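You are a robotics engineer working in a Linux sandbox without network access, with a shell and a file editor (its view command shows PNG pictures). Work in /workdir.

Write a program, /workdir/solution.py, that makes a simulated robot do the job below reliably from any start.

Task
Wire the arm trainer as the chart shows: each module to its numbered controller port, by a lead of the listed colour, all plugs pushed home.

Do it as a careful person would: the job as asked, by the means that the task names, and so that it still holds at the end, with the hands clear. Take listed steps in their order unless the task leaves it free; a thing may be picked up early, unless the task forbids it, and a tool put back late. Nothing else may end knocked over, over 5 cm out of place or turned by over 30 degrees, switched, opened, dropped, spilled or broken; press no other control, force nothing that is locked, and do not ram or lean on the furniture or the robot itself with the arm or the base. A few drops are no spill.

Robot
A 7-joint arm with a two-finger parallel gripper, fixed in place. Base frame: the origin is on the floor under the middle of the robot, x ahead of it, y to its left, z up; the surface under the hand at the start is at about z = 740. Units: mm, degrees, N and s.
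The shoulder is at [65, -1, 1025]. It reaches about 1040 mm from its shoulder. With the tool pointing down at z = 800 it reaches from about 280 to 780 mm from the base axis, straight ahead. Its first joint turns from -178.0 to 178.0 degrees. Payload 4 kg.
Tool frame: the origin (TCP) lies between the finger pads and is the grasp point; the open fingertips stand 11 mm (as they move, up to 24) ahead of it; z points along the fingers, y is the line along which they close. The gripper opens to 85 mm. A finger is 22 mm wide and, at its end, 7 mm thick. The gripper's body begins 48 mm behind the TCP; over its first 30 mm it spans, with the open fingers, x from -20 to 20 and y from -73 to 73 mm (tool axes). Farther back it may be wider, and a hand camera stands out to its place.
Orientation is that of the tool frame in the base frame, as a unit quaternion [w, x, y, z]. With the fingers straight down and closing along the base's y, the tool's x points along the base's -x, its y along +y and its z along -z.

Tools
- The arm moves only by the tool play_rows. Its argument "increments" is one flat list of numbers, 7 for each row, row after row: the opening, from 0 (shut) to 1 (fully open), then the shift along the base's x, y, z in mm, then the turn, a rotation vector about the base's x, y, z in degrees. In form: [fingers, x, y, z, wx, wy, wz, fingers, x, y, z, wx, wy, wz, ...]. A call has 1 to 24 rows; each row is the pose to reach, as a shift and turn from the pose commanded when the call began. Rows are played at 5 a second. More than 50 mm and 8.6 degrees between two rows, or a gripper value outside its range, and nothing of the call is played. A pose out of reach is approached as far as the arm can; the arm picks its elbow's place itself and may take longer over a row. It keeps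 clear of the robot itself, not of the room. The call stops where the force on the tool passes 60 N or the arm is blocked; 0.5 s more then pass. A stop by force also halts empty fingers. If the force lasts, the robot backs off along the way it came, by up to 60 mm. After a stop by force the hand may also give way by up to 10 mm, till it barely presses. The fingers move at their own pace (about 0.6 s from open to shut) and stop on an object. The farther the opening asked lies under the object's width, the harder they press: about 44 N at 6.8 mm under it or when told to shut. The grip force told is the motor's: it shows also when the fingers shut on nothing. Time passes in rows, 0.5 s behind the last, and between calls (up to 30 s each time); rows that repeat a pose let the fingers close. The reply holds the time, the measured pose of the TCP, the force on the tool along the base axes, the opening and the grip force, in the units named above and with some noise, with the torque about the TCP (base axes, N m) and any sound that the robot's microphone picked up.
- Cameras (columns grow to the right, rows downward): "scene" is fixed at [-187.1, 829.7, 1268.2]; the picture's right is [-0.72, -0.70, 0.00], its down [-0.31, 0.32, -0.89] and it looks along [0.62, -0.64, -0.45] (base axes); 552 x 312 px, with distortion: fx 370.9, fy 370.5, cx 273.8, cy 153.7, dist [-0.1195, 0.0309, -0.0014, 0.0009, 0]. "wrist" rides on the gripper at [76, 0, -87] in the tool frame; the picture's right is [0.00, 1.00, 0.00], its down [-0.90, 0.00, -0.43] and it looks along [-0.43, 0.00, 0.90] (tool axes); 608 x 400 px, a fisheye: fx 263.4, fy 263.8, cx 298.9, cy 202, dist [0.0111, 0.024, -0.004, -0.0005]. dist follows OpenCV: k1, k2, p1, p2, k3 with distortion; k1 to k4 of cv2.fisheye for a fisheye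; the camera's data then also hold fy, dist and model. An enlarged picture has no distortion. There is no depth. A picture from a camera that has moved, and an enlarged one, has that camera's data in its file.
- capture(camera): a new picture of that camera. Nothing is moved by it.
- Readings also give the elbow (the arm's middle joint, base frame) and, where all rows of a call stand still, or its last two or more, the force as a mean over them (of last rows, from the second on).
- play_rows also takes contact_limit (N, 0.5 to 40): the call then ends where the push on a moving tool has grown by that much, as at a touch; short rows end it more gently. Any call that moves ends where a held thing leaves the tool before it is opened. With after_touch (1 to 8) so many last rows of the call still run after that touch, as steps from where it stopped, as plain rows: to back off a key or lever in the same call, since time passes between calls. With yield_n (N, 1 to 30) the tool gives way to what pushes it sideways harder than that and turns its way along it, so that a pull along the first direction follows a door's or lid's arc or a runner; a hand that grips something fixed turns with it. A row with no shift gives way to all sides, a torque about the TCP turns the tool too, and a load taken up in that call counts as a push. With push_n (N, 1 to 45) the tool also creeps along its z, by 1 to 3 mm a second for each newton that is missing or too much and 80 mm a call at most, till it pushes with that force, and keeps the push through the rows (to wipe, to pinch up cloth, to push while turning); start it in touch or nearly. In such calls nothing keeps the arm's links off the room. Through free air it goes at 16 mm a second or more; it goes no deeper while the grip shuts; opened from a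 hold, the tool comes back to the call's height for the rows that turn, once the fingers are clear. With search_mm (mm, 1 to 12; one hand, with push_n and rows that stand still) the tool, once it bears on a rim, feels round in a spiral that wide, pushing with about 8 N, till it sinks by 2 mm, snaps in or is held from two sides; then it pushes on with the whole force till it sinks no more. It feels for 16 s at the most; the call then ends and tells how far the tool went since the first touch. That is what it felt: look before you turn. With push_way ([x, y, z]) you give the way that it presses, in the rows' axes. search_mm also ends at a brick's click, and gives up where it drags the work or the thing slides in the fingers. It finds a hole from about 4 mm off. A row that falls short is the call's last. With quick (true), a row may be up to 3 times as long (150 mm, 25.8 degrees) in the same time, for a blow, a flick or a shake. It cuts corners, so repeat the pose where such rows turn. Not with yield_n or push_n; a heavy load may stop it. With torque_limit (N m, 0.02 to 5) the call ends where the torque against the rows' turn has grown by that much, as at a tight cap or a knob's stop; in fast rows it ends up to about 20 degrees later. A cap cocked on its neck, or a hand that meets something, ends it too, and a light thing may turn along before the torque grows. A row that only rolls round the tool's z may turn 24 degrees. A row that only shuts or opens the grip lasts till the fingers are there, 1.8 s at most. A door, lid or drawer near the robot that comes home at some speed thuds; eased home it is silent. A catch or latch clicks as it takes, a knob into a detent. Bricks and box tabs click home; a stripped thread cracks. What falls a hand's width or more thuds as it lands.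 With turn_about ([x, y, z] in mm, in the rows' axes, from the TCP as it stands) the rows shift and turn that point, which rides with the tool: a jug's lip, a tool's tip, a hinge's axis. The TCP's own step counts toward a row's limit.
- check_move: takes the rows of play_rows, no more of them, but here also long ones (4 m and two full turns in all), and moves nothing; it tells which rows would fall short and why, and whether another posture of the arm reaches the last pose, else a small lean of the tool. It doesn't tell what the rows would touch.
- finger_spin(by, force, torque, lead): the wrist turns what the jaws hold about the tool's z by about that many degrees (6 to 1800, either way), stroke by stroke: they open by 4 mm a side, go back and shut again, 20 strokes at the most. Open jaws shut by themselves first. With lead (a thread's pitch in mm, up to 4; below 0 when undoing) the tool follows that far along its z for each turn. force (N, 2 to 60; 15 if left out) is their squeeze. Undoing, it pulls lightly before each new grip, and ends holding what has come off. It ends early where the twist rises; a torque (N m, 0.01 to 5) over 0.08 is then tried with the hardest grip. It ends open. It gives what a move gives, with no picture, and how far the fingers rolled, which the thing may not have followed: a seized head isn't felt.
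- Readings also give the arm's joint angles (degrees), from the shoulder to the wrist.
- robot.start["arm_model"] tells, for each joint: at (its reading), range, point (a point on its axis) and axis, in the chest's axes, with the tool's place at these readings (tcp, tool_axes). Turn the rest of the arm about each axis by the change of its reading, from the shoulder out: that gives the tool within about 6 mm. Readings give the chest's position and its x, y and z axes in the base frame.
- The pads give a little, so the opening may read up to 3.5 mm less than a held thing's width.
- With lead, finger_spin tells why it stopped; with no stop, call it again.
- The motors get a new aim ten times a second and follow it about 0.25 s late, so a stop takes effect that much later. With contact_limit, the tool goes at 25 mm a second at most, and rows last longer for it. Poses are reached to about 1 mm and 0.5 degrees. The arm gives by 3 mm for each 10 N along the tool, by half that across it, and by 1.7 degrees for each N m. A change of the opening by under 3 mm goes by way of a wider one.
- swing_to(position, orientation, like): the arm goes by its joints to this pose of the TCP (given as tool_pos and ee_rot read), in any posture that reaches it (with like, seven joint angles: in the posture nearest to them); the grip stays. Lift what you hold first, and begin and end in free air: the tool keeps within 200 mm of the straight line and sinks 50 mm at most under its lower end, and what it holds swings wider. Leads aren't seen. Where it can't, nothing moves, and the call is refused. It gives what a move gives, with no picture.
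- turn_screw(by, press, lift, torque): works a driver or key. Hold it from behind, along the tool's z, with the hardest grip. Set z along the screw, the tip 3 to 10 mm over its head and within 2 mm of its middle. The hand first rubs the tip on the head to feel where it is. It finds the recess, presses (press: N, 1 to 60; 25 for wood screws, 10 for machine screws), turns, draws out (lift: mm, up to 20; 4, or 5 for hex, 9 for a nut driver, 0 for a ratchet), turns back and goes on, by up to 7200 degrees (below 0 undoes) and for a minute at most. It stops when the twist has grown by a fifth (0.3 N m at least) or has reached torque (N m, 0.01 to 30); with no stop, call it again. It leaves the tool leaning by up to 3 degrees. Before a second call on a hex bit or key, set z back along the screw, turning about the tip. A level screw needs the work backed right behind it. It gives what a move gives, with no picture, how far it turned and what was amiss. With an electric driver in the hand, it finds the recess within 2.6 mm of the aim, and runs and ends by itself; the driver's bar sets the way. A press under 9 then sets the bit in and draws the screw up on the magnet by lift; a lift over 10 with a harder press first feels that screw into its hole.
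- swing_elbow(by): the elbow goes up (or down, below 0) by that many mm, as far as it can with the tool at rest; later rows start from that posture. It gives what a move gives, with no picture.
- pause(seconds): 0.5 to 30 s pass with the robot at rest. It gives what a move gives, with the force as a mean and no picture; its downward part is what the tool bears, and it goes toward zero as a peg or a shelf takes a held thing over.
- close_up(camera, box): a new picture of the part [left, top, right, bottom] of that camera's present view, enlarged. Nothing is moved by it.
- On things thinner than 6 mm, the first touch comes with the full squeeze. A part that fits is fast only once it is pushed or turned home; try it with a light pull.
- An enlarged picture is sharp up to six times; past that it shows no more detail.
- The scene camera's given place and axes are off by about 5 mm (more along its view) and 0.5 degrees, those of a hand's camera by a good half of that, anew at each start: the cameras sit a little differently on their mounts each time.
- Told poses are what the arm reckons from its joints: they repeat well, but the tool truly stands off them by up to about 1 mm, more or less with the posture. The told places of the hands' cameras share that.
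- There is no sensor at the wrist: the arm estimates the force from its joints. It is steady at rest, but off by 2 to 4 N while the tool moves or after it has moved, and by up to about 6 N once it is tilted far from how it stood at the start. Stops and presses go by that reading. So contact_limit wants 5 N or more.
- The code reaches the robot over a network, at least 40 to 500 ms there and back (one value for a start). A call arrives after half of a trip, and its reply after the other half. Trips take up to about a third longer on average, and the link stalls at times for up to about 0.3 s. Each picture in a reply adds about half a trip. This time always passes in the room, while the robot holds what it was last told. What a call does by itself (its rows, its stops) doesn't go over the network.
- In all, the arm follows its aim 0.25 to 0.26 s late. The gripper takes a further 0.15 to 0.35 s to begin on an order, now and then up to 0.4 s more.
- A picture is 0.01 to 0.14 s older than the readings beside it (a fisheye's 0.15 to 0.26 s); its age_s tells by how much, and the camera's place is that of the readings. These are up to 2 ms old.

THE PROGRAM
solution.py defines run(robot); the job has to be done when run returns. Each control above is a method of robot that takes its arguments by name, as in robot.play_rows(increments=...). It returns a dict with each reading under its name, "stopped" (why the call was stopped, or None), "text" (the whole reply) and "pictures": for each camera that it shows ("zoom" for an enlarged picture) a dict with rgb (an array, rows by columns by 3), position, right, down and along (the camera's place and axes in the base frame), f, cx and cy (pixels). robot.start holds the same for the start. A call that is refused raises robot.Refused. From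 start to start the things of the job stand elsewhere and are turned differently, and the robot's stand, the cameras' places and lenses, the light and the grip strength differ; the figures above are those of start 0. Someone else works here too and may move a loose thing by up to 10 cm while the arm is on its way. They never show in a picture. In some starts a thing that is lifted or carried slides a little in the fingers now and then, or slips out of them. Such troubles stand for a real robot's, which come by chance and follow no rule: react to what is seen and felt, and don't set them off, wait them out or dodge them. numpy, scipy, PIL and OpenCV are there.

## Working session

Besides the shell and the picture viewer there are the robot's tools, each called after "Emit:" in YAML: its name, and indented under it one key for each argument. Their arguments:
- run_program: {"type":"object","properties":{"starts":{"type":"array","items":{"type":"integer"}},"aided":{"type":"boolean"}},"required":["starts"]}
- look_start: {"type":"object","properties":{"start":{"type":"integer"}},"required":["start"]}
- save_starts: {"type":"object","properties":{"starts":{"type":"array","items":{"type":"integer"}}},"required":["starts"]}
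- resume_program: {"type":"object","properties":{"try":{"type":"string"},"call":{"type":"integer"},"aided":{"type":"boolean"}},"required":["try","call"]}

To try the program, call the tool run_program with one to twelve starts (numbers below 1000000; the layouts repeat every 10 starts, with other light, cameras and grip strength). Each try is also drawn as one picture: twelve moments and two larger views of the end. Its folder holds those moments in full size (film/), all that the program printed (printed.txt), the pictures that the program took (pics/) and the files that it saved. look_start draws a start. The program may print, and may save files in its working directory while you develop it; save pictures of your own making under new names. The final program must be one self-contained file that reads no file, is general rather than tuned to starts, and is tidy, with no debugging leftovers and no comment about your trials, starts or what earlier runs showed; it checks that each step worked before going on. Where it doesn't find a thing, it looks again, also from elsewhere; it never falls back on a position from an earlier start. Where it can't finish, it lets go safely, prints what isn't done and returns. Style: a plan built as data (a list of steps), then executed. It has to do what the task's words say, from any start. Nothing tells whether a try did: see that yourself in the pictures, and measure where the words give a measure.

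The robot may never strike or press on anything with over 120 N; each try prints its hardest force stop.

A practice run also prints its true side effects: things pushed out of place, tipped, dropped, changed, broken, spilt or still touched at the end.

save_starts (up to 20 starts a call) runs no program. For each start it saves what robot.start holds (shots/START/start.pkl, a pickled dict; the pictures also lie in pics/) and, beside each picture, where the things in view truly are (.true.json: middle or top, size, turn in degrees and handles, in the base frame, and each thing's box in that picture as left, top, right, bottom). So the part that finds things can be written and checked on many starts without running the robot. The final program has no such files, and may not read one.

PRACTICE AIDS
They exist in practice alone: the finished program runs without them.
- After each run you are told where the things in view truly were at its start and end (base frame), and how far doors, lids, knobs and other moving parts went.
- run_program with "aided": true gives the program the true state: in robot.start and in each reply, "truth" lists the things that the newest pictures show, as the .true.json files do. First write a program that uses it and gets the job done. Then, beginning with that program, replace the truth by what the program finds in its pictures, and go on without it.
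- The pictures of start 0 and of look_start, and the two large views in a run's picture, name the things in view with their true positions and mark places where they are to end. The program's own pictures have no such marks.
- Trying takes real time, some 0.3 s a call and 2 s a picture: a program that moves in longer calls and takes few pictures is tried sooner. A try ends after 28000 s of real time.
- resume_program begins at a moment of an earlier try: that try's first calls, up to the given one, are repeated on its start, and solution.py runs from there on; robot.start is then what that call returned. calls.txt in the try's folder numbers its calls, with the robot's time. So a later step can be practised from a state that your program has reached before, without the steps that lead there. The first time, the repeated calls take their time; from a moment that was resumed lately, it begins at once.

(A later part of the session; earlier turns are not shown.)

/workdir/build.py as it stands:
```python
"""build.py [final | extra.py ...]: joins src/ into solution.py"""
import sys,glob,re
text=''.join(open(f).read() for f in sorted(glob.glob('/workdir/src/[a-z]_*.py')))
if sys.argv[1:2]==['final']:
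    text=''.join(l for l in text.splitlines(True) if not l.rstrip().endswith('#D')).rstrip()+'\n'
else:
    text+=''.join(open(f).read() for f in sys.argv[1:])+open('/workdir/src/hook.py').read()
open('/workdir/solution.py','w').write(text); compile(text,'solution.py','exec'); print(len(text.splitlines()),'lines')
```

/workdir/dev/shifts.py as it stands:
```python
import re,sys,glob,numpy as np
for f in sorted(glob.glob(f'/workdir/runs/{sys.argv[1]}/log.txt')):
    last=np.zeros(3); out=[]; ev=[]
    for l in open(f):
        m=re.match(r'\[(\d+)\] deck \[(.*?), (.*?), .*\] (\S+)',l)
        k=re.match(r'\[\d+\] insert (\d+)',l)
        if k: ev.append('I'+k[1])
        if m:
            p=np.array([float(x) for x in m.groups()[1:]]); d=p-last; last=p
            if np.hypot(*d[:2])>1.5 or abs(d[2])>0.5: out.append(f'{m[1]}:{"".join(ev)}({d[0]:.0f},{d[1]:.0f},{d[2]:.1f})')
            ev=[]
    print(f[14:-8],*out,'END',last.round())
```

Emit:
run_program:
  starts: [55,59]
  aided: true

```text
start 55: the program ran to its end; ended at 240 s after 126 calls; force stops 0; side effects: none; picture: runs/023_start55/film.png
truly, at the start (base frame, mm): orange lead middle [329.0, 499.0, 753.0]; orange plug middle [383.0, 419.0, 756.0], turned -39.0 degrees; orange plug middle [410.0, 446.0, 756.0], turned -48.0 degrees; orange lead middle [901.0, 35.0, 753.0]; orange plug middle [820.0, 87.0, 756.0], turned -41.0 degrees; orange plug middle [847.0, 114.0, 756.0], turned -47.0 degrees; yellow lead middle [177.0, 346.0, 753.0]; yellow plug middle [231.0, 266.0, 756.0], turned -39.0 degrees; yellow plug middle [258.0, 293.0, 756.0], turned -48.0 degrees; yellow lead middle [749.0, -119.0, 753.0]; yellow plug middle [668.0, -66.0, 756.0], turned -41.0 degrees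; yellow plug middle [695.0, -39.0, 756.0], turned -47.0 degrees; blue lead middle [380.0, 550.0, 753.0]; blue plug middle [434.0, 470.0, 756.0], turned -38.0 degrees; blue plug middle [461.0, 497.0, 756.0], turned -47.0 degrees; blue lead middle [799.0, -67.0, 753.0]
truly, at the end (base frame, mm): orange lead middle [535.0, 322.0, 811.0]; orange plug middle [608.0, 295.0, 790.0], turned -110.0 degrees; orange plug middle [500.0, 259.0, 790.0], turned -60.0 degrees; orange lead middle [901.0, 35.0, 753.0]; orange plug middle [820.0, 87.0, 756.0], turned -8.0 degrees; orange plug middle [847.0, 115.0, 756.0], turned -29.0 degrees; yellow lead middle [177.0, 346.0, 753.0]; yellow plug middle [231.0, 266.0, 756.0], turned -22.0 degrees; yellow plug middle [258.0, 293.0, 756.0], turned -114.0 degrees; yellow lead middle [749.0, -119.0, 753.0]; yellow plug middle [668.0, -66.0, 756.0], turned -12.0 degrees; yellow plug middle [695.0, -39.0, 756.0], turned -28.0 degrees; blue lead middle [380.0, 550.0, 753.0]; blue plug middle [434.0, 470.0, 756.0], turned -100.0 degrees; blue plug middle [461.0, 497.0, 756.0], turned 24.0 degrees; blue lead middle [799.0, -67.0, 753.0]

start 59: the program ran to its end; ended at 270 s after 128 calls; force stops 0; side effects: none; picture: runs/023_start59/film.png
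truly, at the start (base frame, mm): orange lead middle [322.0, 567.0, 753.0]; orange plug middle [377.0, 488.0, 756.0], turned -38.0 degrees; orange plug middle [403.0, 515.0, 756.0], turned -47.0 degrees; orange lead middle [899.0, 110.0, 753.0]; orange plug middle [818.0, 162.0, 756.0], turned -41.0 degrees; orange plug middle [844.0, 189.0, 756.0], turned -46.0 degrees; yellow lead middle [172.0, 412.0, 753.0]; yellow plug middle [227.0, 333.0, 756.0], turned -38.0 degrees; yellow plug middle [253.0, 360.0, 756.0], turned -47.0 degrees; yellow lead middle [749.0, -45.0, 753.0]; yellow plug middle [668.0, 6.0, 756.0], turned -41.0 degrees; yellow plug middle [694.0, 34.0, 756.0], turned -46.0 degrees; blue lead middle [372.0, 619.0, 753.0]; blue plug middle [427.0, 540.0, 756.0], turned -37.0 degrees; blue plug middle [453.0, 567.0, 756.0], turned -46.0 degrees; blue lead middle [799.0, 7.0, 753.0]
truly, at the end (base frame, mm): orange lead middle [533.0, 378.0, 814.0]; orange plug middle [496.0, 329.0, 790.0], turned -60.0 degrees; orange plug middle [603.0, 367.0, 790.0], turned 130.0 degrees; orange lead middle [899.0, 110.0, 753.0]; orange plug middle [818.0, 162.0, 756.0], turned -6.0 degrees; orange plug middle [844.0, 189.0, 756.0], turned -83.0 degrees; yellow lead middle [172.0, 412.0, 753.0]; yellow plug middle [227.0, 333.0, 756.0], turned 32.0 degrees; yellow plug middle [253.0, 360.0, 756.0], turned 26.0 degrees; yellow lead middle [749.0, -45.0, 753.0]; yellow plug middle [668.0, 6.0, 756.0], turned -70.0 degrees; yellow plug middle [694.0, 34.0, 756.0], turned -8.0 degrees; blue lead middle [372.0, 619.0, 753.0]; blue plug middle [427.0, 540.0, 756.0], turned 32.0 degrees; blue plug middle [453.0, 567.0, 756.0], turned 31.0 degrees; blue lead middle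 [799.0, 7.0, 753.0]
```

```bash
cd /workdir; python dev/summ.py '023_*'; grep -h 'way in\|height\|held tip\|depth\|RING' runs/023_start59/log.txt | cut -c1-110
```

```text
023_start55
  16@28s row1 : P18(-275,92,h0)g7 lay(-296,73,h180) I1/-15.[-0.6] <43 pop>w.[-0.6] P60(-304,56,h175)g12 I13/-65.[-0.1] <81 pop>w.[-0.8] <95 pop>w.[-0.4] <109 pop> I13/-65.[-1.0]
  END cpu 19.95 real 527.93 t 239.9
023_start59
  16@31s row1 : P18(-276,53,h0)g5 lay(-304,68,h179) I1/-16.[-0.8] <43 pop>w.[-0.8] SWING55 P61(-313,88,h151)g12 I13/-16.[-1.0] <82 pop>w.[-0.8] <96 pop>w.[-0.8] <110 pop> I13/174.[-0.2]
  END cpu 19.71 real 608.03 t 269.0
[22] held tip [11.59, 1.43, 46.69] angle 35.46 1.07
[29] way in [0.0, 0.0, 0.0] gap 148.82 148.82 burden 0.00 0.00
[31] held tip [12.25, 1.1, 47.12] angle 35.66 1.03
[33] depth 8.22 offset (0.5, 0.0) off [-0.8, 0.02, -8.22]
[39] height 1 -0.82 1.01 felt -0.58
[43] way in [12.0, 20.78, 0.0] gap 148.82 172.52 burden 0.00 0.00
[45] held tip [12.97, 0.46, 46.28] angle 36.18 1.08
[47] depth 9.22 offset (0.5, 0.0) off [-0.01, 0.07, -9.22]
[53] height 1 -0.77 0.99 felt -0.75
[65] held tip [14.08, -0.73, 47.43] angle 39.94 1.11
[68] way in [0.0, 0.0, 0.0] gap 101.67 101.67 burden 0.00 0.00
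[70] held tip [15.41, 0.73, 48.0] angle 40.61 1.00
[72] depth 8.35 offset (0.5, 0.0) off [-0.64, -0.39, -8.35]
[78] height 13 -1.00 1.05 felt -0.53
[82] way in [-20.78, 12.0, 0.0] gap 101.67 112.42 burden 0.00 0.00
[84] held tip [15.95, 0.74, 47.6] angle 41.14 1.06
[86] depth 8.58 offset (0.5, 0.0) off [-0.42, -0.14, -8.58]
[92] height 13 -0.75 1.10 felt -0.87
[96] way in [20.78, -12.0, 0.0] gap 101.67 97.94 burden 0.00 0.00
[98] held tip [15.63, 0.64, 47.34] angle 41.57 1.05
[100] depth 8.52 offset (0.5, 0.0) off [-0.39, 0.22, -8.52]
[106] height 13 -0.78 1.06 felt -0.54
[113] way in [0.0, 0.0, 0.0] gap 101.67 101.67 burden 0.00 0.00
[115] held tip [15.16, -0.28, 46.93] angle 42.07 1.06
[117] depth 7.12 offset (0.5, 0.0) off [-0.29, -0.26, -7.12]
[123] height 13 -0.19 0.92 felt -0.04
```

```bash
cd /workdir; cp -r src src_v7; python build.py; grep -c 'expF\|SystemError' solution.py; grep -n '_LIMIT =' solution.py
```

```text
1836 lines
0
1818:_LIMIT = [9, 5400]
```

Emit:
run_program:
  starts: [60,61,62,63,64,65,66,67,68,69]

```text
start 60: the program ran to its end; ended at 2309 s after 889 calls; force stops 0; side effects: pressed on the robot itself with the arm or base; picture: runs/024_start60/film.png
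truly, at the start (base frame, mm): orange lead middle [334.0, 578.0, 753.0]; orange plug middle [386.0, 497.0, 756.0], turned -40.0 degrees; orange plug middle [413.0, 523.0, 756.0], turned -50.0 degrees; orange lead middle [894.0, 101.0, 753.0]; orange plug middle [815.0, 155.0, 756.0], turned -43.0 degrees; orange plug middle [842.0, 182.0, 756.0], turned -48.0 degrees; yellow lead middle [178.0, 428.0, 753.0]; yellow plug middle [230.0, 347.0, 756.0], turned -40.0 degrees; yellow plug middle [257.0, 373.0, 756.0], turned -50.0 degrees; yellow lead middle [738.0, -49.0, 753.0]; yellow plug middle [660.0, 5.0, 756.0], turned -43.0 degrees; yellow plug middle [687.0, 32.0, 756.0], turned -48.0 degrees; blue lead middle [386.0, 628.0, 753.0]; blue plug middle [437.0, 547.0, 756.0], turned -39.0 degrees; blue plug middle [465.0, 573.0, 756.0], turned -48.0 degrees; blue lead middle [790.0, 1.0, 753.0]
truly, at the end (base frame, mm): orange lead middle [543.0, 403.0, 806.0]; orange plug middle [510.0, 337.0, 790.0], turned -31.0 degrees; orange plug middle [617.0, 377.0, 790.0], turned -61.0 degrees; orange lead middle [539.0, 366.0, 811.0]; orange plug middle [536.0, 452.0, 793.0], turned 54.0 degrees; orange plug middle [566.0, 285.0, 790.0], turned 112.0 degrees; yellow lead middle [619.0, 268.0, 809.0]; yellow plug middle [622.0, 234.0, 790.0], turned -74.0 degrees; yellow plug middle [698.0, 303.0, 790.0], turned 120.0 degrees; yellow lead middle [679.0, 215.0, 817.0]; yellow plug middle [594.0, 260.0, 790.0], turned -40.0 degrees; yellow plug middle [779.0, 228.0, 790.0], turned 81.0 degrees; blue lead middle [442.0, 301.0, 823.0]; blue plug middle [458.0, 367.0, 790.0], turned -33.0 degrees; blue plug middle [510.0, 280.0, 790.0], turned -40.0 degrees; blue lead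 middle [639.0, 225.0, 823.0]
Not done: a plug of row 3 of the chart (orange lead) isn't all the way in.

start 61: the program ran to its end; ended at 2134 s after 818 calls; force stops 0; side effects: none; picture: runs/024_start61/film.png
truly, at the start (base frame, mm): orange lead middle [331.0, 567.0, 753.0]; orange plug middle [385.0, 487.0, 756.0], turned -39.0 degrees; orange plug middle [412.0, 514.0, 756.0], turned -48.0 degrees; orange lead middle [903.0, 103.0, 753.0]; yellow lead middle [179.0, 414.0, 753.0]; yellow plug middle [233.0, 334.0, 756.0], turned -39.0 degrees; yellow plug middle [260.0, 361.0, 756.0], turned -48.0 degrees; yellow lead middle [751.0, -51.0, 753.0]; yellow plug middle [697.0, 29.0, 756.0], turned -47.0 degrees; blue lead middle [382.0, 618.0, 753.0]; blue plug middle [436.0, 538.0, 756.0], turned -38.0 degrees; blue plug middle [462.0, 565.0, 756.0], turned -47.0 degrees; green lead middle [230.0, 464.0, 753.0]; green plug middle [284.0, 385.0, 756.0], turned -49.0 degrees; green plug middle [311.0, 412.0, 756.0], turned -41.0 degrees; green plug middle [798.0, 131.0, 756.0], turned -39.0 degrees
truly, at the end (base frame, mm): orange lead middle [533.0, 392.0, 821.0]; orange plug middle [502.0, 326.0, 790.0], turned -62.0 degrees; orange plug middle [610.0, 362.0, 790.0], turned -62.0 degrees; orange lead middle [502.0, 346.0, 823.0]; orange plug middle [556.0, 272.0, 790.0], turned -155.0 degrees; orange plug middle [532.0, 439.0, 790.0], turned 123.0 degrees; yellow lead middle [616.0, 254.0, 807.0]; yellow plug middle [610.0, 218.0, 790.0], turned -173.0 degrees; yellow plug middle [688.0, 284.0, 790.0], turned 117.0 degrees; yellow lead middle [663.0, 207.0, 800.0]; yellow plug middle [766.0, 207.0, 790.0], turned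 -53.0 degrees; yellow plug middle [583.0, 245.0, 790.0], turned -82.0 degrees; blue lead middle [436.0, 292.0, 820.0]; blue plug middle [451.0, 358.0, 790.0], turned -34.0 degrees; blue plug middle [499.0, 269.0, 790.0], turned -40.0 degrees; blue lead middle [607.0, 201.0, 820.0]

start 62: the program ran to its end; ended at 1580 s after 660 calls; force stops 0; side effects: none; picture: runs/024_start62/film.png
truly, at the start (base frame, mm): orange lead middle [367.0, 526.0, 753.0]; orange plug middle [424.0, 448.0, 756.0], turned -37.0 degrees; orange plug middle [449.0, 476.0, 756.0], turned -46.0 degrees; orange lead middle [954.0, 82.0, 753.0]; orange plug middle [872.0, 132.0, 756.0], turned -39.0 degrees; orange plug middle [898.0, 160.0, 756.0], turned -45.0 degrees; yellow lead middle [221.0, 368.0, 753.0]; yellow plug middle [277.0, 290.0, 756.0], turned -37.0 degrees; yellow plug middle [303.0, 318.0, 756.0], turned -46.0 degrees; yellow lead middle [807.0, -76.0, 753.0]; yellow plug middle [726.0, -27.0, 756.0], turned -39.0 degrees; yellow plug middle [751.0, 1.0, 756.0], turned -45.0 degrees; blue lead middle [416.0, 579.0, 753.0]; blue plug middle [473.0, 501.0, 756.0], turned -36.0 degrees; blue plug middle [498.0, 529.0, 756.0], turned -45.0 degrees; blue lead middle [856.0, -24.0, 753.0]
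truly, at the end (base frame, mm): orange lead middle [574.0, 353.0, 810.0]; orange plug middle [654.0, 332.0, 790.0], turned -71.0 degrees; orange plug middle [547.0, 292.0, 790.0], turned -62.0 degrees; orange lead middle [564.0, 321.0, 814.0]; orange plug middle [573.0, 407.0, 790.0], turned -51.0 degrees; orange plug middle [603.0, 241.0, 790.0], turned 120.0 degrees; yellow lead middle [669.0, 211.0, 808.0]; yellow plug middle [659.0, 189.0, 790.0], turned -171.0 degrees; yellow plug middle [734.0, 258.0, 790.0], turned 129.0 degrees; yellow lead middle [723.0, 191.0, 820.0]; yellow plug middle [631.0, 215.0, 790.0], turned -39.0 degrees; yellow plug middle [815.0, 183.0, 790.0], turned -19.0 degrees; blue lead middle [479.0, 260.0, 822.0]; blue plug middle [495.0, 322.0, 790.0], turned -36.0 degrees; blue plug middle [546.0, 235.0, 790.0], turned -41.0 degrees; blue lead middle [679.0, 181.0, 824.0]

start 63: the program ran to its end; ended at 1914 s after 855 calls; force stops 0; side effects: none; picture: runs/024_start63/film.png
truly, at the start (base frame, mm): orange lead middle [389.0, 501.0, 753.0]; orange plug middle [443.0, 421.0, 756.0], turned -39.0 degrees; orange plug middle [470.0, 448.0, 756.0], turned -48.0 degrees; orange lead middle [961.0, 37.0, 753.0]; orange plug middle [881.0, 90.0, 756.0], turned -41.0 degrees; orange plug middle [908.0, 117.0, 756.0], turned -46.0 degrees; yellow lead middle [237.0, 347.0, 753.0]; yellow plug middle [291.0, 267.0, 756.0], turned -39.0 degrees; yellow plug middle [318.0, 294.0, 756.0], turned -48.0 degrees; yellow lead middle [809.0, -116.0, 753.0]; yellow plug middle [756.0, -37.0, 756.0], turned -46.0 degrees; blue lead middle [440.0, 552.0, 753.0]; blue plug middle [494.0, 472.0, 756.0], turned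 -37.0 degrees; blue plug middle [520.0, 499.0, 756.0], turned -46.0 degrees; blue lead middle [860.0, -65.0, 753.0]; blue plug middle [780.0, -13.0, 756.0], turned -40.0 degrees
truly, at the end (base frame, mm): orange lead middle [636.0, 259.0, 801.0]; orange plug middle [668.0, 298.0, 790.0], turned 117.0 degrees; orange plug middle [561.0, 260.0, 790.0], turned -65.0 degrees; orange lead middle [614.0, 286.0, 809.0]; orange plug middle [615.0, 207.0, 790.0], turned -157.0 degrees; orange plug middle [590.0, 375.0, 790.0], turned -50.0 degrees; yellow lead middle [680.0, 175.0, 808.0]; yellow plug middle [669.0, 154.0, 790.0], turned -171.0 degrees; yellow plug middle [747.0, 220.0, 790.0], turned 126.0 degrees; yellow lead middle [732.0, 153.0, 807.0]; yellow plug middle [642.0, 181.0, 790.0], turned -41.0 degrees; yellow plug middle [825.0, 144.0, 790.0], turned -20.0 degrees; blue lead middle [563.0, 292.0, 825.0]; blue plug middle [509.0, 292.0, 790.0], turned -114.0 degrees; blue plug middle [558.0, 204.0, 790.0], turned -123.0 degrees; blue lead middle [691.0, 132.0, 819.0]

start 64: the program ran to its end; ended at 1833 s after 693 calls; force stops 0; side effects: none; picture: runs/024_start64/film.png
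truly, at the start (base frame, mm): orange lead middle [376.0, 476.0, 753.0]; orange plug middle [430.0, 396.0, 756.0], turned -39.0 degrees; orange plug middle [457.0, 423.0, 756.0], turned -48.0 degrees; orange lead middle [946.0, 10.0, 753.0]; orange plug middle [866.0, 63.0, 756.0], turned -41.0 degrees; orange plug middle [893.0, 90.0, 756.0], turned -47.0 degrees; yellow lead middle [224.0, 323.0, 753.0]; yellow plug middle [278.0, 243.0, 756.0], turned -39.0 degrees; yellow plug middle [304.0, 270.0, 756.0], turned -48.0 degrees; yellow lead middle [794.0, -143.0, 753.0]; yellow plug middle [714.0, -90.0, 756.0], turned -41.0 degrees; yellow plug middle [741.0, -63.0, 756.0], turned -47.0 degrees; blue lead middle [427.0, 527.0, 753.0]; blue plug middle [481.0, 447.0, 756.0], turned -38.0 degrees; blue plug middle [508.0, 474.0, 756.0], turned -47.0 degrees; blue lead middle [845.0, -92.0, 753.0]
truly, at the end (base frame, mm): orange lead middle [583.0, 301.0, 805.0]; orange plug middle [547.0, 235.0, 790.0], turned -62.0 degrees; orange plug middle [655.0, 272.0, 790.0], turned -72.0 degrees; orange lead middle [546.0, 264.0, 837.0]; orange plug middle [601.0, 182.0, 790.0], turned -161.0 degrees; orange plug middle [578.0, 349.0, 793.0], turned -47.0 degrees; yellow lead middle [667.0, 175.0, 804.0]; yellow plug middle [655.0, 128.0, 791.0], turned 152.0 degrees; yellow plug middle [733.0, 194.0, 790.0], turned 119.0 degrees; yellow lead middle [725.0, 157.0, 832.0]; yellow plug middle [628.0, 155.0, 790.0], turned -70.0 degrees; yellow plug middle [811.0, 116.0, 790.0], turned 127.0 degrees; blue lead middle [531.0, 270.0, 829.0]; blue plug middle [496.0, 268.0, 790.0], turned -43.0 degrees; blue plug middle [545.0, 179.0, 790.0], turned -123.0 degrees;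 blue lead middle [673.0, 104.0, 819.0]

start 65: the program ran to its end; ended at 1742 s after 716 calls; force stops 0; side effects: none; picture: runs/024_start65/film.png
truly, at the start (base frame, mm): orange lead middle [329.0, 499.0, 753.0]; orange plug middle [383.0, 419.0, 756.0], turned -39.0 degrees; orange plug middle [410.0, 446.0, 756.0], turned -48.0 degrees; orange lead middle [901.0, 35.0, 753.0]; orange plug middle [820.0, 87.0, 756.0], turned -41.0 degrees; orange plug middle [847.0, 114.0, 756.0], turned -47.0 degrees; yellow lead middle [177.0, 346.0, 753.0]; yellow plug middle [231.0, 266.0, 756.0], turned -39.0 degrees; yellow plug middle [258.0, 293.0, 756.0], turned -48.0 degrees; yellow lead middle [749.0, -119.0, 753.0]; yellow plug middle [668.0, -66.0, 756.0], turned -41.0 degrees; yellow plug middle [695.0, -39.0, 756.0], turned -47.0 degrees; blue lead middle [380.0, 550.0, 753.0]; blue plug middle [434.0, 470.0, 756.0], turned -38.0 degrees; blue plug middle [461.0, 497.0, 756.0], turned -47.0 degrees; blue lead middle [799.0, -67.0, 753.0]
truly, at the end (base frame, mm): orange lead middle [527.0, 315.0, 809.0]; orange plug middle [609.0, 296.0, 790.0], turned -61.0 degrees; orange plug middle [501.0, 259.0, 790.0], turned -61.0 degrees; orange lead middle [503.0, 282.0, 827.0]; orange plug middle [555.0, 205.0, 790.0], turned -162.0 degrees; orange plug middle [531.0, 373.0, 790.0], turned 143.0 degrees; yellow lead middle [620.0, 171.0, 801.0]; yellow plug middle [609.0, 152.0, 791.0], turned -164.0 degrees; yellow plug middle [687.0, 218.0, 790.0], turned 129.0 degrees; yellow lead middle [667.0, 159.0, 812.0]; yellow plug middle [765.0, 141.0, 790.0], turned 128.0 degrees; yellow plug middle [582.0, 179.0, 790.0], turned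 20.0 degrees; blue lead middle [432.0, 229.0, 827.0]; blue plug middle [450.0, 291.0, 790.0], turned -36.0 degrees; blue plug middle [498.0, 202.0, 790.0], turned -50.0 degrees; blue lead middle [626.0, 122.0, 806.0]

start 66: the program ran to its end; ended at 2103 s after 857 calls; force stops 0; side effects: none; picture: runs/024_start66/film.png
truly, at the start (base frame, mm): orange lead middle [404.0, 486.0, 753.0]; orange plug middle [458.0, 407.0, 756.0], turned -39.0 degrees; orange plug middle [485.0, 434.0, 756.0], turned -48.0 degrees; orange lead middle [977.0, 24.0, 753.0]; orange plug middle [897.0, 76.0, 756.0], turned -41.0 degrees; orange plug middle [923.0, 104.0, 756.0], turned -46.0 degrees; yellow lead middle [253.0, 333.0, 753.0]; yellow plug middle [307.0, 253.0, 756.0], turned -39.0 degrees; yellow plug middle [334.0, 280.0, 756.0], turned -48.0 degrees; yellow lead middle [826.0, -130.0, 753.0]; yellow plug middle [745.0, -78.0, 756.0], turned -41.0 degrees; yellow plug middle [772.0, -50.0, 756.0], turned -46.0 degrees; blue lead middle [455.0, 538.0, 753.0]; blue plug middle [509.0, 458.0, 756.0], turned -37.0 degrees; blue plug middle [536.0, 485.0, 756.0], turned -46.0 degrees; blue lead middle [876.0, -79.0, 753.0]
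truly, at the end (base frame, mm): orange lead middle [610.0, 319.0, 807.0]; orange plug middle [577.0, 247.0, 790.0], turned -61.0 degrees; orange plug middle [685.0, 284.0, 790.0], turned -80.0 degrees; orange lead middle [589.0, 275.0, 815.0]; orange plug middle [606.0, 361.0, 790.0], turned -52.0 degrees; orange plug middle [631.0, 194.0, 790.0], turned 112.0 degrees; yellow lead middle [700.0, 199.0, 804.0]; yellow plug middle [685.0, 141.0, 790.0], turned -170.0 degrees; yellow plug middle [763.0, 207.0, 790.0], turned 118.0 degrees; yellow lead middle [742.0, 119.0, 809.0]; yellow plug middle [658.0, 167.0, 790.0], turned -39.0 degrees; yellow plug middle [842.0, 130.0, 790.0], turned -52.0 degrees; blue lead middle [552.0, 281.0, 833.0]; blue plug middle [526.0, 279.0, 790.0], turned -40.0 degrees; blue plug middle [575.0, 191.0, 790.0], turned -120.0 degrees; blue lead middle [705.0, 126.0, 824.0]

start 67: the program ran to its end; ended at 1818 s after 733 calls; force stops 0; side effects: none; picture: runs/024_start67/film.png
truly, at the start (base frame, mm): orange lead middle [403.0, 499.0, 753.0]; orange plug middle [457.0, 419.0, 756.0], turned -38.0 degrees; orange plug middle [484.0, 446.0, 756.0], turned -48.0 degrees; orange lead middle [976.0, 37.0, 753.0]; orange plug middle [896.0, 90.0, 756.0], turned -41.0 degrees; orange plug middle [923.0, 117.0, 756.0], turned -46.0 degrees; yellow lead middle [252.0, 345.0, 753.0]; yellow plug middle [306.0, 265.0, 756.0], turned -38.0 degrees; yellow plug middle [333.0, 292.0, 756.0], turned -48.0 degrees; yellow lead middle [825.0, -117.0, 753.0]; yellow plug middle [745.0, -65.0, 756.0], turned -41.0 degrees; yellow plug middle [771.0, -37.0, 756.0], turned -46.0 degrees; blue lead middle [453.0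, 550.0, 753.0]; blue plug middle [508.0, 471.0, 756.0], turned -37.0 degrees; blue plug middle [534.0, 498.0, 756.0], turned -46.0 degrees; blue lead middle [876.0, -65.0, 753.0]
truly, at the end (base frame, mm): orange lead middle [655.0, 257.0, 805.0]; orange plug middle [684.0, 297.0, 790.0], turned 119.0 degrees; orange plug middle [576.0, 259.0, 790.0], turned -64.0 degrees; orange lead middle [635.0, 285.0, 808.0]; orange plug middle [631.0, 206.0, 790.0], turned -158.0 degrees; orange plug middle [606.0, 374.0, 790.0], turned -49.0 degrees; yellow lead middle [712.0, 168.0, 808.0]; yellow plug middle [685.0, 153.0, 792.0], turned 150.0 degrees; yellow plug middle [763.0, 220.0, 790.0], turned 128.0 degrees; yellow lead middle [732.0, 163.0, 822.0]; yellow plug middle [658.0, 180.0, 790.0], turned -50.0 degrees; yellow plug middle [841.0, 143.0, 790.0], turned -31.0 degrees; blue lead middle [580.0, 290.0, 823.0]; blue plug middle [525.0, 291.0, 790.0], turned -113.0 degrees; blue plug middle [574.0, 203.0, 790.0], turned -122.0 degrees; blue lead middle [712.0, 128.0, 836.0]

start 68: the program ran to its end; ended at 1642 s after 644 calls; force stops 0; side effects: none; picture: runs/024_start68/film.png
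truly, at the start (base frame, mm): orange lead middle [326.0, 500.0, 753.0]; orange plug middle [382.0, 422.0, 756.0], turned -37.0 degrees; orange plug middle [408.0, 449.0, 756.0], turned -47.0 degrees; orange lead middle [909.0, 51.0, 753.0]; orange plug middle [828.0, 101.0, 756.0], turned -40.0 degrees; orange plug middle [854.0, 129.0, 756.0], turned -45.0 degrees; yellow lead middle [179.0, 343.0, 753.0]; yellow plug middle [234.0, 264.0, 756.0], turned -37.0 degrees; yellow plug middle [260.0, 292.0, 756.0], turned -47.0 degrees; yellow lead middle [762.0, -107.0, 753.0]; yellow plug middle [680.0, -56.0, 756.0], turned -40.0 degrees; blue lead middle [376.0, 552.0, 753.0]; blue plug middle [432.0, 474.0, 756.0], turned -36.0 degrees; blue plug middle [458.0, 502.0, 756.0], turned -45.0 degrees; blue lead middle [811.0, -54.0, 753.0]; blue plug middle [729.0, -4.0, 756.0], turned -39.0 degrees
truly, at the end (base frame, mm): orange lead middle [584.0, 263.0, 806.0]; orange plug middle [611.0, 304.0, 790.0], turned 118.0 degrees; orange plug middle [504.0, 264.0, 790.0], turned -63.0 degrees; orange lead middle [522.0, 302.0, 835.0]; orange plug middle [531.0, 379.0, 790.0], turned 152.0 degrees; orange plug middle [559.0, 212.0, 790.0], turned 109.0 degrees; yellow lead middle [622.0, 222.0, 812.0]; yellow plug middle [615.0, 160.0, 790.0], turned -80.0 degrees; yellow plug middle [691.0, 228.0, 790.0], turned 130.0 degrees; yellow lead middle [662.0, 154.0, 806.0]; yellow plug middle [587.0, 186.0, 790.0], turned 130.0 degrees; yellow plug middle [771.0, 153.0, 790.0], turned 127.0 degrees; blue lead middle [492.0, 297.0, 826.0]; blue plug middle [452.0, 295.0, 790.0], turned -99.0 degrees; blue plug middle [503.0, 208.0, 790.0], turned -44.0 degrees; blue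 lead middle [632.0, 150.0, 823.0]

start 69: the program ran to its end; ended at 1608 s after 656 calls; force stops 0; side effects: none; picture: runs/024_start69/film.png
truly, at the start (base frame, mm): orange lead middle [322.0, 567.0, 753.0]; orange plug middle [377.0, 488.0, 756.0], turned -38.0 degrees; orange plug middle [403.0, 515.0, 756.0], turned -47.0 degrees; orange lead middle [899.0, 110.0, 753.0]; orange plug middle [818.0, 162.0, 756.0], turned -41.0 degrees; orange plug middle [844.0, 189.0, 756.0], turned -46.0 degrees; yellow lead middle [172.0, 412.0, 753.0]; yellow plug middle [227.0, 333.0, 756.0], turned -38.0 degrees; yellow plug middle [253.0, 360.0, 756.0], turned -47.0 degrees; yellow lead middle [749.0, -45.0, 753.0]; yellow plug middle [694.0, 34.0, 756.0], turned -46.0 degrees; blue lead middle [372.0, 619.0, 753.0]; blue plug middle [427.0, 540.0, 756.0], turned -37.0 degrees; blue plug middle [453.0, 567.0, 756.0], turned -46.0 degrees; blue lead middle [799.0, 7.0, 753.0]; blue plug middle [718.0, 58.0, 756.0], turned -39.0 degrees
truly, at the end (base frame, mm): orange lead middle [532.0, 397.0, 807.0]; orange plug middle [496.0, 330.0, 790.0], turned -62.0 degrees; orange plug middle [603.0, 368.0, 790.0], turned -62.0 degrees; orange lead middle [504.0, 345.0, 829.0]; orange plug middle [551.0, 278.0, 790.0], turned -160.0 degrees; orange plug middle [524.0, 444.0, 793.0], turned 146.0 degrees; yellow lead middle [608.0, 288.0, 833.0]; yellow plug middle [605.0, 225.0, 790.0], turned -79.0 degrees; yellow plug middle [682.0, 292.0, 790.0], turned 118.0 degrees; yellow lead middle [664.0, 212.0, 808.0]; yellow plug middle [762.0, 216.0, 790.0], turned -141.0 degrees; yellow plug middle [578.0, 251.0, 790.0], turned -41.0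 degrees; blue lead middle [480.0, 363.0, 832.0]; blue plug middle [444.0, 362.0, 790.0], turned -41.0 degrees; blue plug middle [494.0, 274.0, 790.0], turned -121.0 degrees; blue lead middle [620.0, 175.0, 808.0]
```

```bash
cd /workdir; python dev/summ.py '024_*' | sed 's/@[0-9]*s//; s/ SWING[0-9]*/ S/g; s/lay([^)]*)/L/g; s/P\([0-9]*\)([^)]*)g[0-9]*/P\1/g'; python dev/shifts.py '024_*' | cut -c1-200
```

```text
024_start60 S
  24 row8 : P26 L I12/176.[-0.0] S P55 I4/146.[-0.3]
  76 row6 : P78 L I0/6.[-0.0] P106 I14/-4.[-0.4]
  130 row1 : P132 L I1/16.[-0.6] P160 I13/-14.[0.2]
  182 row7 : P184 L I18/6.[-0.1] P212 I2/6n.[-0.2?]
  237 row2 : P239 L put(-397,-74,h-134) P258 L I10/-34wxxx.[0.2] P301 I3/6.[0.1]
  323 row3 : P325 L put(-397,-74,h-134) S P345 L **351 a move was stopped: stopped in row 7: th** **352 in letting go the lead is caught** <355 thud stopped> P363 L I11/6w..w SWEEP393.[1.5] <411 pop> I11/-34w.[1.6] <427 pop>.[1.7] <441 pop>w.[2.2] <455 pop> I11/-174w.[1.9] <472 pop>n.[2.5] P489 put(-340,3,h-149) P504 I5/-24.[-0.1]
  526 row5 : P528 L I15/166.[-0.3] P556 I9/-34.[-0.0]
  577 row10: P579 L I16/-44.[0.2] S P611 put(261,109,h106) HOOKED625 HOOKED630 HOOKED635 UNPLUG642 <647 pop> L I16/-67w.[0.1] P673 **679 a move was stopped: stopped in row 9: th** put(322,47,h150) P692 OVER692 **695 the fingers landed on something** UNPLUG701 <706 pop> L I8/-87.[0.2] P730 put(267,-175,h-47) P746 I16/-37w.[-0.2]
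  767 row4 : P769 L I7/-177wn.[-0.6?] P797 I17/-57.[0.2]
  818 row9 : P820 L put(-394,113,h118) P839 L I19/-87.[0.5] P867 I6/-77.[0.4] S
  END cpu 201.82 real 5057.13 t 2307.0
024_start61 S
  24 row8 : P26 L I12/-5.[-0.6] P53 put(43,19,h15) S P69 I4/145.[-0.2]
  90 row6 : P92 L I0/15.[-0.8] P119 I14/-5.[-0.4]
  141 row1 : P143 L I1/-15.[-0.8] P171 I13/-15.[-0.1]
  195 row7 : P197 L I18/5.[-0.1] P225 I2/5nxnxn.[-0.5?]
  256 row2 : P258 L put(-263,105,h45) S P279 L I10/-15w.[-0.3] S P308 I3/5.[-0.2]
  330 row3 : P332 L put(-391,-74,h-135) P352 L I11/5w I11/-15w.[-0.1] P384 I5/-15.[-0.3]
  405 row5 : P407 L I15/165.wn.[0.3] P443 I9/-35.[-0.6]
  464 row10: P466 L I8/-85n.[-0.2?] P495 put(288,77,h45) P510 I16/-35.[-0.7] S
  532 row4 : P534 L put(-356,130,h120) P553 L I17/175.[-0.0] P581 I7/175wnxnxnxnxnxnxn SHORT621 SHORT622x I7/-85wn.w SWEEP641 I7/155w.w SWEEP662n SHORT669xwx.w SWEEP689.w. **711 the plug doesn't go in** put(316,-83,h-51) P725 OPENING728 I7/175wn.[-0.1?]
  747 row9 : P749 L put(-382,122,h105) P768 L I19/-85w.[-0.4?] S P797 I6/-75.[-0.2]
  END cpu 179.81 real 4953.32 t 2131.8
024_start62 S
  24 row8 : P26 L I12/173.[0.3] S P55 I4/143.[-0.2]
  76 row6 : P78 L I0/3.[-1.1] P105 I14/-17.[-1.1]
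  127 row1 : P129 L I1/-17.[-0.8] S P157 I13/-27.[-1.1]
  179 row7 : P181 L I18/3.[-0.5] P209 I2/3n.[-0.7?]
  233 row2 : P235 L put(-386,-68,h-152) P255 L I10/-27w.[-0.1] P283 OVER283 I3/-7.[-0.8]
  305 row3 : P307 L put(-393,-59,h-152) S P327 L I11/173w.[-0.2] P355 I5/-17w.[-0.9]
  376 row5 : P378 L I15/173.[-0.0] S P407 I9/-37w.[-0.6]
  428 row10: P430 L put(-268,106,h43) P450 L I8/-87.[-0.8] S P479 put(282,76,h73) P494 I16/-47.[-0.7]
  515 row4 : P517 L put(-267,122,h43) P538 L I7/-177wn.[-0.0?] S P568 I17/-67.[-1.5]
  589 row9 : P591 L put(-395,-93,h-137) P610 L I19/-77w.[-0.9] P638 I6/-87w.[-0.5] S
  END cpu 158.71 real 3699.68 t 1579.2
024_start63
  23 row8 : P25 L I12/-175.[1.1] <50 pop>w.[1.6] <64 pop>w.[0.9] P81 I4/145.[-0.1]
  102 row6 : P104 L I0/-5.[0.6?] P131 I14/-15w.[0.7]
  153 row1 : P155 L I1/-15.[0.6] S P184 I13/165n.[0.3]
  205 row7 : P207 L I18/-65.[0.9] <232 pop>w.[0.7] S P250 I2/-75w.[1.0] <271 pop>w.[1.0]
  286 row2 : P288 L put(-391,-88,h-150) P308 L I10/-15x.[0.1] P341 I3/-5.[0.5]
  362 row3 : P364 L put(-391,-88,h-150) S P384 L I11/175w.wn.[0.7] S P421 put(51,11,h-31) P436 I5/-26w.[0.0]
  457 row5 : P459 L I15/174.[1.4] <484 pop>w.[0.4] S P502 I9/-36w.[0.3]
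  523 row10: P525 L put(-279,107,h44) P545 L I8/-156.[1.0] <571 pop>w.[1.5] <585 pop>w SWEEP587.[1.1] S P609 put(289,59,h-1) P624 I16/-46.[0.3]
  645 row4 : P647 L put(-262,124,h44) P667 L I7/-176wnxn.[1.9] <697 pop>w SWEEP699n.[1.0?] S P721 I17/-66.[0.4]
  743 row9 : P745 L put(-271,98,h44) P765 L I19/-86.[0.4] P793 I6/-86wn.[0.9] <813 pop>w SWEEP815n.[1.0] <833 pop>w SWEEP835.[1.0] S
  END cpu 179.72 real 4387.23 t 1913.5
024_start64 S
  24 row8 : P26 L I12/175.[-0.1] S P55 I4/145w.[-0.6]
  76 row6 : P78 L I0/5.[0.1] P105 I14/-15.[-0.6]
  127 row1 : P129 L I1/-15.[-0.5] P157 I13/-25.[-0.6]
  179 row7 : P181 L I18/5.[-0.7] P209 I2/-75.[-0.2]
  231 row2 : P233 L put(-391,-56,h-150) P253 L I10/-25.[-0.3] S P282 I3/-5.[-0.8]
  303 row3 : P305 L put(-391,-56,h-150) P326 L I11/5x I11/-5w.[2.5] <360 pop>.[0.9] P377 I5/-25.[-0.3]
  399 row5 : P401 L I15/165.[-0.1] S P430 I9/-75. <444 pop>w SWEEP446.[1.3] <464 pop>w.[-0.7]
  479 row10: P481 L put(-391,130,h150) P500 L I16/-35.[-0.8] S P529 I8/145.[-0.2]
  550 row4 : P552 L put(339,-143,h-45) P572 L I17/175.[0.1] P600 I7/-25wn.[-0.7]
  622 row9 : P624 L put(-391,130,h150) P643 L I19/-85.[-0.3] S P672 I6/-85.[-0.3]
  END cpu 158.33 real 3837.56 t 1831.5
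024_start65
  23 row8 : P25 L I12/175.[-0.3] P53 I4/145w.[-0.6]
  74 row6 : P76 L I0/15.[-0.7] P103 I14/-5.[-0.5]
  125 row1 : P127 L I1/-15.[-0.6] P155 I13/-15.[-1.1]
  177 row7 : P179 L I18/5.[-0.5] S P209 I2/-5n.[-0.6?]
  231 row2 : P233 L put(-399,-47,h-135) P252 L I10/-15w.[-0.6] S P281 I3/5.[-0.8]
  302 row3 : P304 L put(-399,-47,h-135) P323 L I11/5.[-0.0] P351 I5/-25.[-0.5]
  372 row5 : P374 L I15/175.w.[-0.7] S P411 I9/-35.[-0.3]
  433 row10: P435 L put(373,-144,h-45) S P456 L I8/155wn.[1.1?] P484 I16/-35.[-0.4]
  505 row4 : P507 L put(338,-144,h-45) S P528 L I17/175.[-0.1] P556 OVER556 OPENING559 OPENING562 **562 the fingers didn't close on the plug alo** P570 I7/-25wnxnxn.[-0.2]
  602 row9 : P604 OVER604 **607 the fingers landed on something** P615 OVER615 **618 the fingers landed on something** P626 OVER626 **629 the fingers landed on something** P637 OVER637 **640 the fingers landed on something** P648 OVER648 L put(263,136,h105) P667 L I19/-85w.[-0.0] S P695 I6/-85w.[-1.7]
  END cpu 181.37 real 3712.87 t 1741.1
024_start66
  23 row8 : P25 L I12/-175.[-0.6] S UNPLUG52 <57 pop> L I12/-5w.[-0.6] P83 put(42,19,h15) P98 I4/145w.[-0.7]
  119 row6 : P121 L I0/-5w. **139 the socket isn't where it was** put(-245,157,h60) S P154 OPENING157 L I0/5w.[1.6] <178 pop>w SWEEP180n. **192 the socket isn't where it was** put(-398,141,h165) P206 L put(-391,-37,h-150) S P227 OPENING230 L I0/5w.[1.7] OPENING250 <251 pop>w.[2.2?] P268 I14/-15.[-0.7]
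  290 row1 : P292 L I1/-15.[-0.2] P320 I13/-35.[-0.3]
  341 row7 : P343 L I18/5.[-0.2] P371 I2/-75wxx.[0.0]
  403 row2 : P405 L put(-391,-89,h-150) P425 L I10/-25.[-0.2] S P454 I3/-5.[-0.5]
  475 row3 : P477 L put(-391,-55,h-150) S P498 L I11/175w.[-0.7] P528 I5/-25w.[-0.1]
  549 row5 : P551 L I15/165.[-0.7] S P580 I9/-35.[-0.6]
  601 row10: P603 L put(-280,106,h45) P623 L I16/-35.[-0.3] P651 I8/155.[-0.9]
  672 row4 : P674 L put(-381,140,h120) P693 L I17/175.[-0.6] S P722 I7/-175wn.w SWEEP739n.w SWEEP754n. I7/-85w.[-0.4?] S
  785 row9 : P787 L put(-391,-89,h-150) P807 L I19/-85w.[-0.3] P835 I6/-85.[-0.1]
  END cpu 196.36 real 4903.62 t 2102.0
024_start67 S
  24 row8 : P26 L I12/174.[-0.2] S P55 I4/144.[0.0]
  76 row6 : P78 L I0/4.[-0.3] P105 I14/-16.[-0.4]
  127 row1 : P129 L I1/-16.[-0.9] P158 I13/164n.[0.1] S
  180 row7 : P182 L I18/-66.[0.1] S P211 I2/-76.[-0.5]
  233 row2 : P235 L put(-392,-87,h-151) P255 L I10/-26.[-0.8] P283 I3/-16.[-1.0]
  305 row3 : P307 L put(-392,-88,h-151) S P327 L I11/174w.[0.2] P355 I5/-26w.[-0.6]
  376 row5 : P378 L I15/174xxnx.[-0.0] S P424 I9/-76.[1.1] <444 pop>w SWEEP446.[0.6]
  465 row10: P467 L put(-280,106,h44) P487 L **494 a move was stopped: stopped in row 1: th** **495 in letting go the lead is caught** S P507 L I8/-86.[-0.2] P535 I16/-46.[-0.7] S
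  557 row4 : P559 L put(-271,115,h44) P580 L I7/174n.[1.1?] S P609 put(272,58,h-1) P624 OPENING627 I17/-76.[-0.5]
  645 row9 : P647 L put(-280,106,h44) S P668 L I19/-86.[-0.4] S P697 put(371,-147,h-31) P712 I6/-86.[-0.1]
  END cpu 178.89 real 4262.81 t 1817.0
024_start68
  23 row8 : P25 L I12/-177.[-0.1] S P54 I4/133.[-0.4]
  75 row6 : P77 L I0/3.[-0.8] P104 I14/-7w.[-0.4]
  126 row1 : P128 L I1/-17.[-0.4] P155 I13/163n.[-0.1] S
  177 row7 : P179 L I18/-57.[-1.1] S P208 I2/3n.[-0.7?]
  229 row2 : P231 L put(-268,121,h28) P252 L I10/-27.[-0.5] S P281 I3/3.[-0.5]
  302 row3 : P304 L put(-384,-54,h-152) P324 L I11/13w.[0.0] P352 I5/-27.[-0.8]
  374 row5 : P376 L I15/173.[-0.1] S P405 I9/-37.[-0.8]
  426 row10: P428 L put(344,-144,h-47) S P449 L I8/-87.[0.1] P477 I16/-37.[-0.6]
  498 row4 : P500 L put(378,-128,h-47) S P521 L I17/173.[-0.3] P549 I7/173wn.[-0.2?]
  571 row9 : P573 L put(369,-136,h-47) P595 L I19/-87w.[-0.4] P622 I6/-77n.[-0.3] S
  END cpu 151.21 real 3770.56 t 1640.7
024_start69
  23 row8 : P25 L I12/-156.[0.2] S P55 I4/144.[-0.4]
  76 row6 : P78 L I0/14.[-0.1] P106 I14/-6.[-0.2]
  128 row1 : P130 L I1/-16.[-0.6] P158 I13/-16.[-0.2]
  180 row7 : P182 L I18/4.[-0.1] P210 I2/-76n.[0.4?]
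  232 row2 : P234 L put(-261,109,h44) S P255 L I10/174.[-0.2] S P285 I3/14.[0.2]
  306 row3 : P308 L put(-392,-85,h-136) S P329 L I11/4.[1.9] <354 pop>wn.[2.1?] P371 I5/-26.[-0.3]
  392 row5 : P394 L I15/164.[-1.2] P422 I9/-36.[-0.1]
  443 row10: P445 L I8/-86.[-0.0?] P474 put(291,55,h-1) P489 I16/-36.[0.1]
  510 row4 : P512 L put(-353,136,h104) S P533 L I17/174.[-0.2] P561 I7/-176wn.[0.3?]
  583 row9 : P585 L put(-370,136,h104) S P606 L I19/-86wn.[0.4] P634 I6/-76.[0.1] S
  END cpu 152.61 real 3623.48 t 1606.9
024_start60 642:(7,13,3.3) END [ 7. 15.  3.]
024_start61 723:I7I7I7(1,-2,-0.2) END [ 1. -1. -0.]
024_start62 END [ 1.  1. -0.]
024_start63 END [0. 1. 0.]
024_start64 END [1. 1. 0.]
024_start65 END [ 0.  1. -0.]
024_start66 END [0. 2. 0.]
024_start67 END [ 1.  2. -0.]
024_start68 END [ 0.  1. -0.]
024_start69 END [-1.  1.  0.]
```

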